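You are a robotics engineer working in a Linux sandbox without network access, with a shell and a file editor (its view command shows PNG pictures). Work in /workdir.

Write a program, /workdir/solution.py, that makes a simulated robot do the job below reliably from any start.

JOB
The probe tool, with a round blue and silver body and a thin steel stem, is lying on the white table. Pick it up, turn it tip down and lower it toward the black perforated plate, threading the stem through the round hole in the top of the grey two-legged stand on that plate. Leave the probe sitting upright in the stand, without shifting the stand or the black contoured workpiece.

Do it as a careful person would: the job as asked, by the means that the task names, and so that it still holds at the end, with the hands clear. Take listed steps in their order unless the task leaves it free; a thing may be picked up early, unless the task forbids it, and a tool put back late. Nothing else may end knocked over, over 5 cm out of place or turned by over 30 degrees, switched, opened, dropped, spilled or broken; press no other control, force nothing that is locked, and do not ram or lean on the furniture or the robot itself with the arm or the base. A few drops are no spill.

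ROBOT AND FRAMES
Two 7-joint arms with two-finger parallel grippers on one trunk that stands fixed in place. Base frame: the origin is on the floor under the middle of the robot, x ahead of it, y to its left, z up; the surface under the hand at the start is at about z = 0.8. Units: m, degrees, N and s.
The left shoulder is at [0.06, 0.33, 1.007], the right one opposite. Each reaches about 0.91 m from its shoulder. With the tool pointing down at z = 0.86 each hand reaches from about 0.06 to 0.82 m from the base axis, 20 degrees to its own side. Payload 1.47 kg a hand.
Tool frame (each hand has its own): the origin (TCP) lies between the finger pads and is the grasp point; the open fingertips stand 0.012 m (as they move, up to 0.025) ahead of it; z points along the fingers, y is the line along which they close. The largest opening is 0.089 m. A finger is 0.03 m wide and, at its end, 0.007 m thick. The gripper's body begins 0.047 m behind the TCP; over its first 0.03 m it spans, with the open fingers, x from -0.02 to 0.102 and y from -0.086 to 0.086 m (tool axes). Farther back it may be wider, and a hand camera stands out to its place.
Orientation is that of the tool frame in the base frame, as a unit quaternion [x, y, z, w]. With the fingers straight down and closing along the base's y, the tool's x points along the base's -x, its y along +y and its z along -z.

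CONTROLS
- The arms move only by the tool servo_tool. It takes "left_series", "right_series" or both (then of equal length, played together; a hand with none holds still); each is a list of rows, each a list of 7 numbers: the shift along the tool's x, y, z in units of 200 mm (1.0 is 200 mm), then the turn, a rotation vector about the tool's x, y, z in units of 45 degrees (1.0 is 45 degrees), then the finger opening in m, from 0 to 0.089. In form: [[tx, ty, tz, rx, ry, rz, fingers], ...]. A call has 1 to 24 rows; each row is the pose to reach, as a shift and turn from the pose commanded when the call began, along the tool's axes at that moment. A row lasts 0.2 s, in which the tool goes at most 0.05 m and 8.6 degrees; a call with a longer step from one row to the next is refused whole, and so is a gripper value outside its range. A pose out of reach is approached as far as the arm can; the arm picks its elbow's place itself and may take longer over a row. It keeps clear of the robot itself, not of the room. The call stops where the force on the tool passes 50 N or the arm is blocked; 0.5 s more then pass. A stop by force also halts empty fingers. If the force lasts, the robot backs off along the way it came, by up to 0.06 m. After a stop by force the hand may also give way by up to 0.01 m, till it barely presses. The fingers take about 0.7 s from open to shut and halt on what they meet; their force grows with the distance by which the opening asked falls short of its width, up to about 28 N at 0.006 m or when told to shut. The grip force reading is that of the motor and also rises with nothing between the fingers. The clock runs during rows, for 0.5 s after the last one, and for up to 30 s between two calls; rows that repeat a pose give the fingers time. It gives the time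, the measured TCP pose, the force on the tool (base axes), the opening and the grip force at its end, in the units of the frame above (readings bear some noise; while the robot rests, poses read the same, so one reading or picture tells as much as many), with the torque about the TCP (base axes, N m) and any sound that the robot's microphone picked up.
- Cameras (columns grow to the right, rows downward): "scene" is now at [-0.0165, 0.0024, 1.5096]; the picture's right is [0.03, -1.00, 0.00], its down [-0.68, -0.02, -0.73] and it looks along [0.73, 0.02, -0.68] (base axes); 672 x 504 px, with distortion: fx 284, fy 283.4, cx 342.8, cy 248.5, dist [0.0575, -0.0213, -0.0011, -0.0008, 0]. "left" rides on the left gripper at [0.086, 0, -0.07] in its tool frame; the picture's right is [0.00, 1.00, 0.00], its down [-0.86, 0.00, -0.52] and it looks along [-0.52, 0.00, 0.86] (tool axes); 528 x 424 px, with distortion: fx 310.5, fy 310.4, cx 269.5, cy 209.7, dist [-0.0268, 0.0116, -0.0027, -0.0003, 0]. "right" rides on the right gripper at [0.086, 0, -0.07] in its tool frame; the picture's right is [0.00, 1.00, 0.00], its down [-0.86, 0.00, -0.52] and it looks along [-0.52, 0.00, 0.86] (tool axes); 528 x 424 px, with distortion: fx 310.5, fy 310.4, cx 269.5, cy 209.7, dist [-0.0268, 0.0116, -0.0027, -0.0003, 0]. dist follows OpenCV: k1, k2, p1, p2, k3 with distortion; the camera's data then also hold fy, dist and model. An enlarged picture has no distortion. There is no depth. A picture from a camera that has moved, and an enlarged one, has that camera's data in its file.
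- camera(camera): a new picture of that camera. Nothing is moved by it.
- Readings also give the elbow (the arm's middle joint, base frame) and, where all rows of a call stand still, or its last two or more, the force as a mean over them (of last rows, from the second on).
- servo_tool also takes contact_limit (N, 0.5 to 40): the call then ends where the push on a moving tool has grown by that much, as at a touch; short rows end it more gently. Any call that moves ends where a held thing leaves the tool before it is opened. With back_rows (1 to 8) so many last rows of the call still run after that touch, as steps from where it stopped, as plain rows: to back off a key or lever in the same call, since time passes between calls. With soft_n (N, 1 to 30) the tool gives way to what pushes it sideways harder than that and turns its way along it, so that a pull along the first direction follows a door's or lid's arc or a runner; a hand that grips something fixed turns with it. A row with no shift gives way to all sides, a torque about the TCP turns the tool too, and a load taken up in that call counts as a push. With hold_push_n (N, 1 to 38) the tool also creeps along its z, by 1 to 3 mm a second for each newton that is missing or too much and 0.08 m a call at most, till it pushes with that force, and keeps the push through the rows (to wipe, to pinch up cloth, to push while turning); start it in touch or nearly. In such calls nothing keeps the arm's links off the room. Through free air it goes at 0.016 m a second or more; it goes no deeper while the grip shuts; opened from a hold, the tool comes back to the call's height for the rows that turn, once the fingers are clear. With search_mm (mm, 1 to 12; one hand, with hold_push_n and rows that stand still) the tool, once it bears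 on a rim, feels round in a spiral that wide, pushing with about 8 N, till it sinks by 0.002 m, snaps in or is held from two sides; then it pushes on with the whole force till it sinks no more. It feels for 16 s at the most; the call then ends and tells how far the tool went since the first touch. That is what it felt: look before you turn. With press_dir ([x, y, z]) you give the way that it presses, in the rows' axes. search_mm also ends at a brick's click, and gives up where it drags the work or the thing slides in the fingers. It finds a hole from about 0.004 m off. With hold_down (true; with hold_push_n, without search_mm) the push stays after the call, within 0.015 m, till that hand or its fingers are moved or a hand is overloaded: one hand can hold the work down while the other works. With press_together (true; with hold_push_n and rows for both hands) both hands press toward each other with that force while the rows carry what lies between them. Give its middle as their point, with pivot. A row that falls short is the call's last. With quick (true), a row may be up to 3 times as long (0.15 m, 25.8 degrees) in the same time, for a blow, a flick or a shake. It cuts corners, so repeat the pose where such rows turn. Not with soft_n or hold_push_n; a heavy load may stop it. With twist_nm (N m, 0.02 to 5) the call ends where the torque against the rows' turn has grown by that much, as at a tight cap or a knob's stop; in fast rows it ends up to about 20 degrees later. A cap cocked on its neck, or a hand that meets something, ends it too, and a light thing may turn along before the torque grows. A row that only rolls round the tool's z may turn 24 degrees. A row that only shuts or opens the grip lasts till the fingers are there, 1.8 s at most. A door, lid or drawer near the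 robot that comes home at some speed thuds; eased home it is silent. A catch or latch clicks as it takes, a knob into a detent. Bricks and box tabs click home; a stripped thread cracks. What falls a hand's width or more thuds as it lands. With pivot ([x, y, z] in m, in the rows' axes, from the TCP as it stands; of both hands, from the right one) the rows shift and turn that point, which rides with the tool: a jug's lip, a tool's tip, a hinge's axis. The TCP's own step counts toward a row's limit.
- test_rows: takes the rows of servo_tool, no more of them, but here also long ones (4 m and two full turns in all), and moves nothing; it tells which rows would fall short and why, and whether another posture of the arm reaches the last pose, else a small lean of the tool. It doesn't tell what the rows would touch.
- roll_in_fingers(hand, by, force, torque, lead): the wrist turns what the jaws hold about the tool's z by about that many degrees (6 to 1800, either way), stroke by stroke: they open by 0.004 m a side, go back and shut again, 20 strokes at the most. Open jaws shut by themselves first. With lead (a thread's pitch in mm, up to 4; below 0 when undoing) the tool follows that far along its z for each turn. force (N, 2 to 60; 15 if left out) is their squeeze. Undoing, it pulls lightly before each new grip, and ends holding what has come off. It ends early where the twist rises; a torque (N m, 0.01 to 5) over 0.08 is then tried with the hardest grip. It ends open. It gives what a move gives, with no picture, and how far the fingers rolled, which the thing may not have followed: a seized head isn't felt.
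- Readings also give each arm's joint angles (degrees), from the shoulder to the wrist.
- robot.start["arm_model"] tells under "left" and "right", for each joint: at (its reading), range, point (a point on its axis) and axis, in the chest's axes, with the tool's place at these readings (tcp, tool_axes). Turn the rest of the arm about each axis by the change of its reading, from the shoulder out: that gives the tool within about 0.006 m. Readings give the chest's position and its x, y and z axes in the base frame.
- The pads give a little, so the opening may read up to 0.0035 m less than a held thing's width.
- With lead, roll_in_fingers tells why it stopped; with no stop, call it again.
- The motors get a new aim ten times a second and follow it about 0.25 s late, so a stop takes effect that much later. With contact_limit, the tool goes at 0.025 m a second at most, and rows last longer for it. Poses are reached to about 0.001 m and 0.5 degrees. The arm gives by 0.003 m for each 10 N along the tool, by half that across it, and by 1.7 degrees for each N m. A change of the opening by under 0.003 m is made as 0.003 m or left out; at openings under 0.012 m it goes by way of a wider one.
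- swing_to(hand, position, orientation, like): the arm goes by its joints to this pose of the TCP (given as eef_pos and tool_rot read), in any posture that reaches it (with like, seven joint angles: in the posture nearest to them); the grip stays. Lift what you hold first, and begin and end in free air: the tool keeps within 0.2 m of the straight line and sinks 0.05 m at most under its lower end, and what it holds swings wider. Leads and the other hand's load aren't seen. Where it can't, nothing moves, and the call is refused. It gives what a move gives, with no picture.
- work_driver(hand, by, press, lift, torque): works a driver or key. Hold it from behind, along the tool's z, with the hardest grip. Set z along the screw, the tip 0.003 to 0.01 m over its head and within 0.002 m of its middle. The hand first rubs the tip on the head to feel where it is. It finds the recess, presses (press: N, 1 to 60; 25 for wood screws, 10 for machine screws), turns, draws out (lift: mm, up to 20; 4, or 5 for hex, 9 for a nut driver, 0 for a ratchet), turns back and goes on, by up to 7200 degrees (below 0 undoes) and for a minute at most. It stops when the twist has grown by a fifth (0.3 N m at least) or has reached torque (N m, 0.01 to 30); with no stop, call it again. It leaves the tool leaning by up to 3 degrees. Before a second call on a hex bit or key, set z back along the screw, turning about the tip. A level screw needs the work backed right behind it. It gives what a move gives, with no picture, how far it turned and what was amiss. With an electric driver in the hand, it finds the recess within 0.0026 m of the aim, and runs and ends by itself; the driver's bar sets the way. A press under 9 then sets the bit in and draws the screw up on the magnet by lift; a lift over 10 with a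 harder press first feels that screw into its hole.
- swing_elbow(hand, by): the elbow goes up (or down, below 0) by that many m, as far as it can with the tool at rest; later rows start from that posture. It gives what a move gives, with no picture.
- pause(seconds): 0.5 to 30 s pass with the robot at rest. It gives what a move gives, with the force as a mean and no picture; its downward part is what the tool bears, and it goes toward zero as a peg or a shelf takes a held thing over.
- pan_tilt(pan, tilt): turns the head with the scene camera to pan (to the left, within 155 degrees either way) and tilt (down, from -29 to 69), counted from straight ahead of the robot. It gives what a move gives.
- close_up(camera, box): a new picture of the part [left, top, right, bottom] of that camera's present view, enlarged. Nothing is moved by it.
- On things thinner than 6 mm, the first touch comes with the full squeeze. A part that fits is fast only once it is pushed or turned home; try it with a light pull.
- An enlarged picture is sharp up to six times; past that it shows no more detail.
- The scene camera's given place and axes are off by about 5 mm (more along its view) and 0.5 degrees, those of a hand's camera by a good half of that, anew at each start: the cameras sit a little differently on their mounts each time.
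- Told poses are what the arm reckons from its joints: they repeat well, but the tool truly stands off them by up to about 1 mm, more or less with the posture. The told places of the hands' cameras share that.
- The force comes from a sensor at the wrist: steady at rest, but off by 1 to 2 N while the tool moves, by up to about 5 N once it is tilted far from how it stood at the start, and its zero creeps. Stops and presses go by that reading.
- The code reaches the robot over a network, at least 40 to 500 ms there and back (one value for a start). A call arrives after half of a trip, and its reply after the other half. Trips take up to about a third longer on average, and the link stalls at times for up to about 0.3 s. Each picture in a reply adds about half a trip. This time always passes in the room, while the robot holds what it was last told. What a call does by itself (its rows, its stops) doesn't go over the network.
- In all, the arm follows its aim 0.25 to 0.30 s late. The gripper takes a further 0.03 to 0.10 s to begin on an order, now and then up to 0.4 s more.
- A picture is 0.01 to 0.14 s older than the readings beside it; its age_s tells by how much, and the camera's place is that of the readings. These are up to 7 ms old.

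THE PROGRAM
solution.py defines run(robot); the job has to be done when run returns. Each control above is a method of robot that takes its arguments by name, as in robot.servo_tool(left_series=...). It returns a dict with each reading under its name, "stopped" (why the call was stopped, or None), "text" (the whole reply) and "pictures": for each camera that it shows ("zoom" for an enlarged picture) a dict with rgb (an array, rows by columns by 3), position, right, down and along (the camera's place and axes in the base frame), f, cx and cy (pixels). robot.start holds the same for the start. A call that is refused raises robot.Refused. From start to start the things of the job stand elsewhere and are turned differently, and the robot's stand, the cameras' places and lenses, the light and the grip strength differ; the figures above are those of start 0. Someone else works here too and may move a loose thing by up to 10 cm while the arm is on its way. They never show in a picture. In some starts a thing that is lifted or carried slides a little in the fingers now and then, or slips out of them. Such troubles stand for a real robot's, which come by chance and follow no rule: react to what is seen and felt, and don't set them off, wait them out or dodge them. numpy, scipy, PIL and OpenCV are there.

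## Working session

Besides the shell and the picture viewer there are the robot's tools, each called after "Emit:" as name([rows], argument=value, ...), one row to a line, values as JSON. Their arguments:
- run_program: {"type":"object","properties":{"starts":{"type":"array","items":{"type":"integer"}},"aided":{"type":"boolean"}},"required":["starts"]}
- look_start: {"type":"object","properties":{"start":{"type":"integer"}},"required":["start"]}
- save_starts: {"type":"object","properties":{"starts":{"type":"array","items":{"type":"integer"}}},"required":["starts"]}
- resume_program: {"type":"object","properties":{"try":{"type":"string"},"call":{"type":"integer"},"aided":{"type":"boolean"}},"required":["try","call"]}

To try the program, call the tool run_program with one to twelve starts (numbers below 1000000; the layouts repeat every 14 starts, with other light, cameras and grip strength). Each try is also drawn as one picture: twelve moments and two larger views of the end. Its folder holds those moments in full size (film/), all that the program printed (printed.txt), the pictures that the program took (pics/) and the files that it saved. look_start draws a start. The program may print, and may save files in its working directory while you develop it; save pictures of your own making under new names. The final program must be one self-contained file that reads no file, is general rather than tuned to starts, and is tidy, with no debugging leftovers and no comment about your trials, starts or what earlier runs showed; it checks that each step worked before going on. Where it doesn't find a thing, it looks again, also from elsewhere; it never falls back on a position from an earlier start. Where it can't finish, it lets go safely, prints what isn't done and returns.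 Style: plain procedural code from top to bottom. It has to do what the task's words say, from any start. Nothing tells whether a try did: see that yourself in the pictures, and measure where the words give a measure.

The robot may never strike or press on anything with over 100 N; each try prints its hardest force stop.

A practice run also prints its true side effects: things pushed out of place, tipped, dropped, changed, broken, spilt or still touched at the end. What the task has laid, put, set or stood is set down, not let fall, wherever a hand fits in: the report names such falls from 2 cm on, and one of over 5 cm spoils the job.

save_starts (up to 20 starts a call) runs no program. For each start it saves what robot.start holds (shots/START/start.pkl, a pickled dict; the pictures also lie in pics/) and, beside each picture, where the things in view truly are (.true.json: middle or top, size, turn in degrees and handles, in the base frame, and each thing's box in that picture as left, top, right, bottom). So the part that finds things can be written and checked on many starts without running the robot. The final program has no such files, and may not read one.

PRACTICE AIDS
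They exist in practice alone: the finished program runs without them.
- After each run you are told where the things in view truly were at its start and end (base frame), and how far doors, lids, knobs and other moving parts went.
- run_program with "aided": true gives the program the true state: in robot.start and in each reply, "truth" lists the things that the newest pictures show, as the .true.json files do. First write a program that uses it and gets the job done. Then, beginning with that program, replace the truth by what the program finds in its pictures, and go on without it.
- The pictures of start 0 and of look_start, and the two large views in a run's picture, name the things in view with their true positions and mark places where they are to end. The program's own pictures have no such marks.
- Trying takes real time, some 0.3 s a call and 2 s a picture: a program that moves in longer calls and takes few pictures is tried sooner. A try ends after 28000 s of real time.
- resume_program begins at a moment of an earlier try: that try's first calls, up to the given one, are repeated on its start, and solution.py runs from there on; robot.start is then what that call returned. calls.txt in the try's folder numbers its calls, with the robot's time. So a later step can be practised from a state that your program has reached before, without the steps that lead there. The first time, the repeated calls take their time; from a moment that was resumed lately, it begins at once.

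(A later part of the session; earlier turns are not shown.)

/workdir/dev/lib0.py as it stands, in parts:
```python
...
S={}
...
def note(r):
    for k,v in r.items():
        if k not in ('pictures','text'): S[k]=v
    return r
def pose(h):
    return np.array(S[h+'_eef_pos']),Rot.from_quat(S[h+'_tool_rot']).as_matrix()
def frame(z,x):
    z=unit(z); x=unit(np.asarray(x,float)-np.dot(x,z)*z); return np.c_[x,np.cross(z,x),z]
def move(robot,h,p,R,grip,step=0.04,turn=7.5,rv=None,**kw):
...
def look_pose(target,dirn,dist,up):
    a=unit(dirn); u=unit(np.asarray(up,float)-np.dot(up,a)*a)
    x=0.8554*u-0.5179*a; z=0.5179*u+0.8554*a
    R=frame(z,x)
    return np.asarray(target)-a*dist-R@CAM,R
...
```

View /workdir/pics/cal1.0.png

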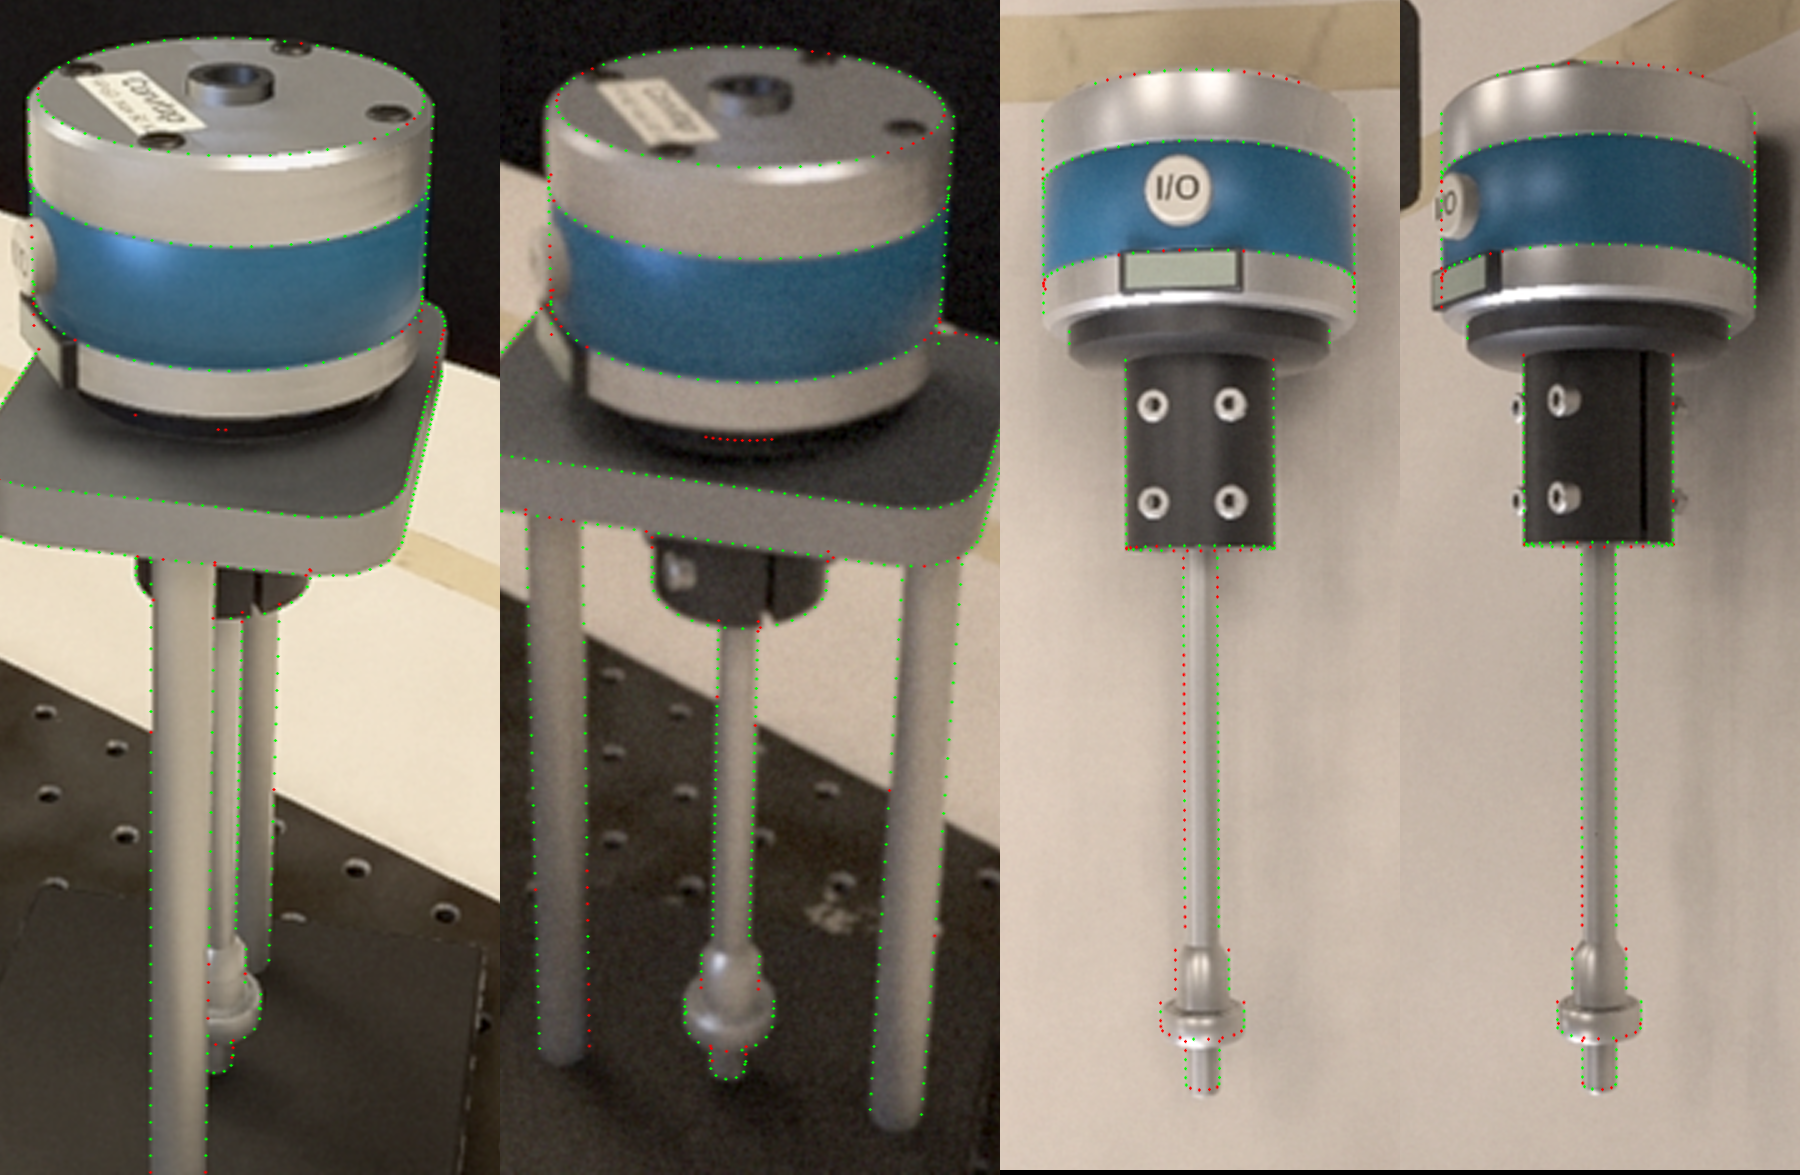

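```bash
cd /workdir && cat dev/lib0.py > solution.py; cat >> solution.py << 'EOF'
def L(*a): print(*a,file=open('log2.txt','a'))
def swing(robot,h,p,R,like):
    t=S['time']
    try: note(robot.swing_to(hand=h,position=[float(v) for v in p],orientation=[float(v) for v in Rot.from_matrix(R).as_quat()],like=like))
    except robot.Refused as e: L('refused',e); return
    L(h,'dt %.1f'%(S['time']-t),((pose(h)[0]-p)*1000).round(1),S[h+'_joint angles'],'elbow',S[h+'_elbow'],S['stopped'])
def run(robot):
    note(robot.start)
    p,R=pose('right'); move(robot,'right',[0.40,-0.38,1.22],R,0.089)
    p,R=pose('left'); move(robot,'left',[0.35,0.42,1.25],R,0.089)
    for s in ([0.912,0.083,0.98],[0.804,0.081,0.98],[0.878,0.148,0.98]):
      for which in 'AB':
        az=np.arctan2(s[1]+0.33,s[0]-0.06)+np.radians({'A':38,'B':-2}[which]); el=np.radians(24)
        pp,RR=look_pose(s,[np.cos(az)*np.cos(el),np.sin(az)*np.cos(el),-np.sin(el)],{'A':0.34,'B':0.38}[which],[0,0,1])
        swing(robot,'right',pp,RR,[20,25,-25,100,135,65,-130])
    swing(robot,'left',[0.465,-0.05,1.0],frame([0,0,-1],[1,0,0]),[48,18,-5,90,2,70,42])
    yaw=np.radians(-28); Rp=frame([np.cos(yaw),np.sin(yaw),0],[0,0,1])
    move(robot,'left',[0.6,0.2,1.15],Rp,0.089)
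    move(robot,'left',[0.82,0.12,1.15],Rp,0.089)
    p0,R=pose('left'); out=[]
    for k in range(8):
        note(robot.servo_tool(left_series=[[0,0,0,0,0,0,0.089]])); out.append(R.T@(pose('left')[0]-p0)*1000)
    L('still',np.array(out).T.round(1)); out=[]
    for k in range(10):
        note(robot.servo_tool(left_series=[[-0.01,0,0,0,0,0,0.089],[-0.02,0,0,0,0,0,0.089]])); out.append(R.T@(pose('left')[0]-p0)*1000+[4*k+4,0,0])
    L('down',np.array(out).T.round(1)); out=[]
    for k in range(10):
        note(robot.servo_tool(left_series=[[0.01,0,0,0,0,0,0.089],[0.02,0,0,0,0,0,0.089]],contact_limit=5)); out.append(R.T@(pose('left')[0]-p0)*1000+[36-4*k,0,0])
    L('up, limit',np.array(out).T.round(1)); out=[]
    for k in range(4):
        note(robot.pause(seconds=1)); out.append(R.T@(pose('left')[0]-p0)*1000)
    L('pause',np.array(out).T.round(1)); out=[]
    for k in range(6):
        note(robot.servo_tool(left_series=[[0,0,0,0,0,0,0.089]]*12)); out.append(R.T@(pose('left')[0]-p0)*1000)
    L('long still',np.array(out).T.round(1)); out=[]
EOF
```

```text
(no output)
```

Emit:
run_program(starts=[12], aided=true)

```text
start 12: the program ran to its end; ended at 100 s after 49 calls; force stops 0; side effects: none; picture: runs/008_start12/film.png
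truly, at the start (base frame, m): probe tool middle [0.391, -0.05, 0.832], turned -90.0 degrees; probe stand middle [0.912, 0.083, 0.898], turned -174.0 degrees; black contour workpiece middle [0.87, 0.27, 0.836], turned -89.0 degrees; probe power button middle [0.466, -0.05, 0.865], slid to -0.0 (shut 0.0, open 0.002); probe roller middle [0.305, -0.05, 0.832], turned to -0.0 degrees (shut 0.0, open 360.0)
truly, at the end (base frame, m): probe tool middle [0.391, -0.05, 0.832], turned -90.0 degrees; probe stand middle [0.912, 0.083, 0.898], turned -174.0 degrees; black contour workpiece middle [0.87, 0.27, 0.836], turned -89.0 degrees; probe power button middle [0.466, -0.05, 0.865], slid to -0.0 (shut 0.0, open 0.002); hexagon clamp bolt middle [0.838, 0.212, 0.827], turned -89.0 degrees; black breadboard middle [0.85, 0.25, 0.808], turned -89.0 degrees; square clamp bolt middle [0.936, 0.314, 0.827], turned -89.0 degrees; probe roller middle [0.305, -0.05, 0.832], turned to -0.0 degrees (shut 0.0, open 360.0)
truly, parts that move: probe power button slides from 0 (shut) to 2 (open) mm: -0 at the start, -0 to -0 on the way, -0 at the end; probe roller turns from 0 (shut) to 360 (open) degrees: -0 at the start, -0 to -0 on the way, -0 at the end
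```

```bash
cd /workdir && cat runs/008*/log2.txt
```

```text
right dt 3.4 [ 0.5 -0.4 -0. ] [-0.2, 47.8, 1.5, 73.1, 110.0, 70.8, -126.3] elbow [0.312, -0.3291, 1.165] None
right dt 5.4 [-0.4  0.4 -0.2] [-45.3, 84.9, 91.8, 118.8, 175.1, 50.1, 97.6] elbow [0.3031, -0.5, 1.0351] None
right dt 5.4 [-0.1 -0.1  0.9] [13.3, 32.1, -18.0, 100.7, 116.3, 85.1, -132.1] elbow [0.2561, -0.3, 1.2291] None
right dt 6.7 [-0.1  0.  -0. ] [125.7, 24.9, -95.8, 139.2, -173.4, 52.3, -159.8] elbow [0.0329, -0.2029, 1.2748] None
right dt 6.5 [ 0.1  0.6 -0.4] [8.8, 47.8, -5.6, 73.5, 114.1, 73.3, -125.3] elbow [0.31, -0.296, 1.1651] None
right dt 5.5 [ 0.  -0.1 -0. ] [-40.8, 83.7, 91.4, 118.7, 175.3, 50.3, 98.3] elbow [0.3149, -0.4799, 1.0397] None
refused it found no way there; nothing moved
still [[0.5 0.5 0.5 0.5 0.5 0.5 0.5 0.5]
 [1.  1.  1.  1.  1.  1.  1.  1. ]
 [0.5 0.5 0.5 0.5 0.5 0.5 0.5 0.5]]
down [[0.8 0.3 1.  0.8 1.1 0.3 0.6 0.8 0.8 0.9]
 [1.3 1.  1.1 0.8 1.  1.3 1.4 1.5 1.3 1.5]
 [0.6 0.4 0.3 0.4 0.5 0.3 0.6 0.4 0.4 0.6]]
up, limit [[0.4 1.  0.3 0.5 0.2 0.9 0.7 1.  0.4 0.3]
 [1.6 1.4 1.2 0.9 0.7 0.9 0.5 1.2 0.8 0.9]
 [0.7 0.5 0.6 0.3 0.3 0.4 0.3 0.5 0.7 0.7]]
pause [[0.4 0.4 0.4 0.4]
 [1.2 1.2 1.2 1.2]
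 [0.6 0.6 0.6 0.6]]
long still [[0.4 0.4 0.4 0.4 0.4 0.4]
 [1.2 1.2 1.2 1.2 1.2 1.2]
 [0.6 0.6 0.6 0.6 0.6 0.6]]
```

```bash
cd /workdir && python3 - << 'EOF'
s=open('solution.py').read()
s=s[:s.index("    swing(robot,'left',[0.465")]
s=s.replace("[20,25,-25,100,135,65,-130]","[5,35,-5,95,-45,-60,40]").replace("for s in ([0.912,0.083,0.98],[0.804,0.081,0.98],[0.878,0.148,0.98]):","for s in ([0.912,0.083,0.98],[0.804,0.081,0.98],[0.878,0.148,0.98],[0.92,0.16,0.98],[0.72,0.0,0.98]):").replace("for which in 'AB'","for which in 'ABA'")
s+='''
    swing(robot,'left',[0.465,-0.05,1.0],frame([0,0,-1],[1,0,0]),[48,18,-5,90,2,70,42])
    swing(robot,'left',[0.465,-0.15,1.0],frame([0,0,-1],[1,0,0]),[48,18,-5,90,2,70,42])
'''
open('solution.py','w').write(s)
EOF
```

```text
(no output)
```

Emit:
run_program(starts=[12], aided=true)

```text
start 12: the program ran to its end; ended at 72 s after 19 calls; force stops 0; side effects: none; picture: runs/009_start12/film.png
truly, at the start (base frame, m): probe tool middle [0.391, -0.05, 0.832], turned -90.0 degrees; probe stand middle [0.912, 0.083, 0.898], turned -174.0 degrees; black contour workpiece middle [0.87, 0.27, 0.836], turned -89.0 degrees; probe power button middle [0.466, -0.05, 0.865], slid to -0.0 (shut 0.0, open 0.002); probe roller middle [0.305, -0.05, 0.832], turned to -0.0 degrees (shut 0.0, open 360.0)
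truly, at the end (base frame, m): probe tool middle [0.391, -0.05, 0.832], turned -90.0 degrees; probe stand middle [0.912, 0.083, 0.898], turned -174.0 degrees; black contour workpiece middle [0.87, 0.27, 0.836], turned -89.0 degrees; probe power button middle [0.466, -0.05, 0.865], slid to -0.0 (shut 0.0, open 0.002); probe roller middle [0.305, -0.05, 0.832], turned to -0.0 degrees (shut 0.0, open 360.0)
truly, parts that move: probe power button slides from 0 (shut) to 2 (open) mm: -0 at the start, -0 to -0 on the way, -0 at the end; probe roller turns from 0 (shut) to 360 (open) degrees: -0 at the start, -0 to -0 on the way, -0 at the end
```

```bash
cd /workdir && cat runs/009*/log2.txt
```

```text
right dt 3.2 [ 0.3 -0.3 -0.3] [-35.1, 70.7, 71.5, 74.6, 55.0, 35.4, -121.8] elbow [0.319, -0.4522, 1.0882] None
right dt 5.0 [-0.4 -0.1 -0.5] [81.4, 80.9, -85.7, 118.4, 6.7, -61.7, 76.7] elbow [0.1549, -0.051, 1.0499] None
right dt 5.2 [ 0.3 -0.6 -0.2] [-38.5, 89.1, 91.8, 78.1, 13.2, 24.7, -100.8] elbow [0.3218, -0.471, 1.013] None
right dt 4.0 [-0.8  0.2  0.3] [-6.5, 64.8, 4.8, 57.6, -77.4, -76.3, 54.4] elbow [0.346, -0.358, 1.0849] None
right dt 2.5 [ 0.2 -0.2 -0.2] [19.5, 25.0, 14.2, 137.4, 4.7, -79.6, -7.5] elbow [0.216, -0.261, 1.251] None
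right dt 4.0 [ 0.5 -0.5  0.2] [-54.2, 71.8, 83.3, 101.6, 54.0, 27.9, -127.7] elbow [0.266, -0.527, 1.0931] None
right dt 1.7 [-0.   0.4 -0.2] [-33.9, 86.5, 89.3, 77.6, 21.0, 25.5, -105.8] elbow [0.332, -0.4489, 1.0239] None
right dt 5.7 [-0.8  0.4  0.4] [85.9, 80.8, -85.8, 118.3, 6.4, -61.6, 76.9] elbow [0.1329, -0.0449, 1.05] None
right dt 4.9 [-0.  -0.6  0.5] [-33.9, 87.0, 90.0, 77.6, 18.1, 25.4, -103.6] elbow [0.332, -0.4499, 1.022] None
right dt 1.3 [-0.6  0.3 -0.2] [-23.2, 87.0, 88.4, 60.0, 16.6, 31.8, -101.3] elbow [0.35, -0.3968, 1.021] None
right dt 5.1 [-0.2 -0.3  0.7] [79.6, 83.1, -86.0, 107.6, 7.5, -56.5, 78.0] elbow [0.164, -0.053, 1.039] None
right dt 5.8 [0.1 0.  0.2] [-23.0, 86.8, 88.1, 59.8, 17.5, 31.8, -102.0] elbow [0.3501, -0.396, 1.0222] None
right dt 2.4 [-0.6 -0.2  0.2] [-79.3, 88.1, 93.6, 128.1, 24.2, 16.4, -109.4] elbow [0.1649, -0.608, 1.0198] None
right dt 7.5 [-0.  -0.1  0.4] [104.9, 67.6, -88.3, 161.7, 4.7, -83.4, 66.9] elbow [0.041, -0.054, 1.117] None
right dt 3.4 [-0.4 -0.2  0.8] [-16.1, 44.9, 4.4, 98.4, -77.6, -86.0, 35.2] elbow [0.2962, -0.3939, 1.177] None
left dt 5.0 [0.7 0.  0. ] [48.9, 15.9, -6.9, 91.5, 2.2, 72.9, 41.5] elbow [0.15, 0.2359, 1.2749] None
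left dt 1.4 [ 0.1 -0.5  0.4] [52.6, 33.0, -4.1, 66.1, 2.0, 81.3, 48.8] elbow [0.1868, 0.171, 1.2241] None
```

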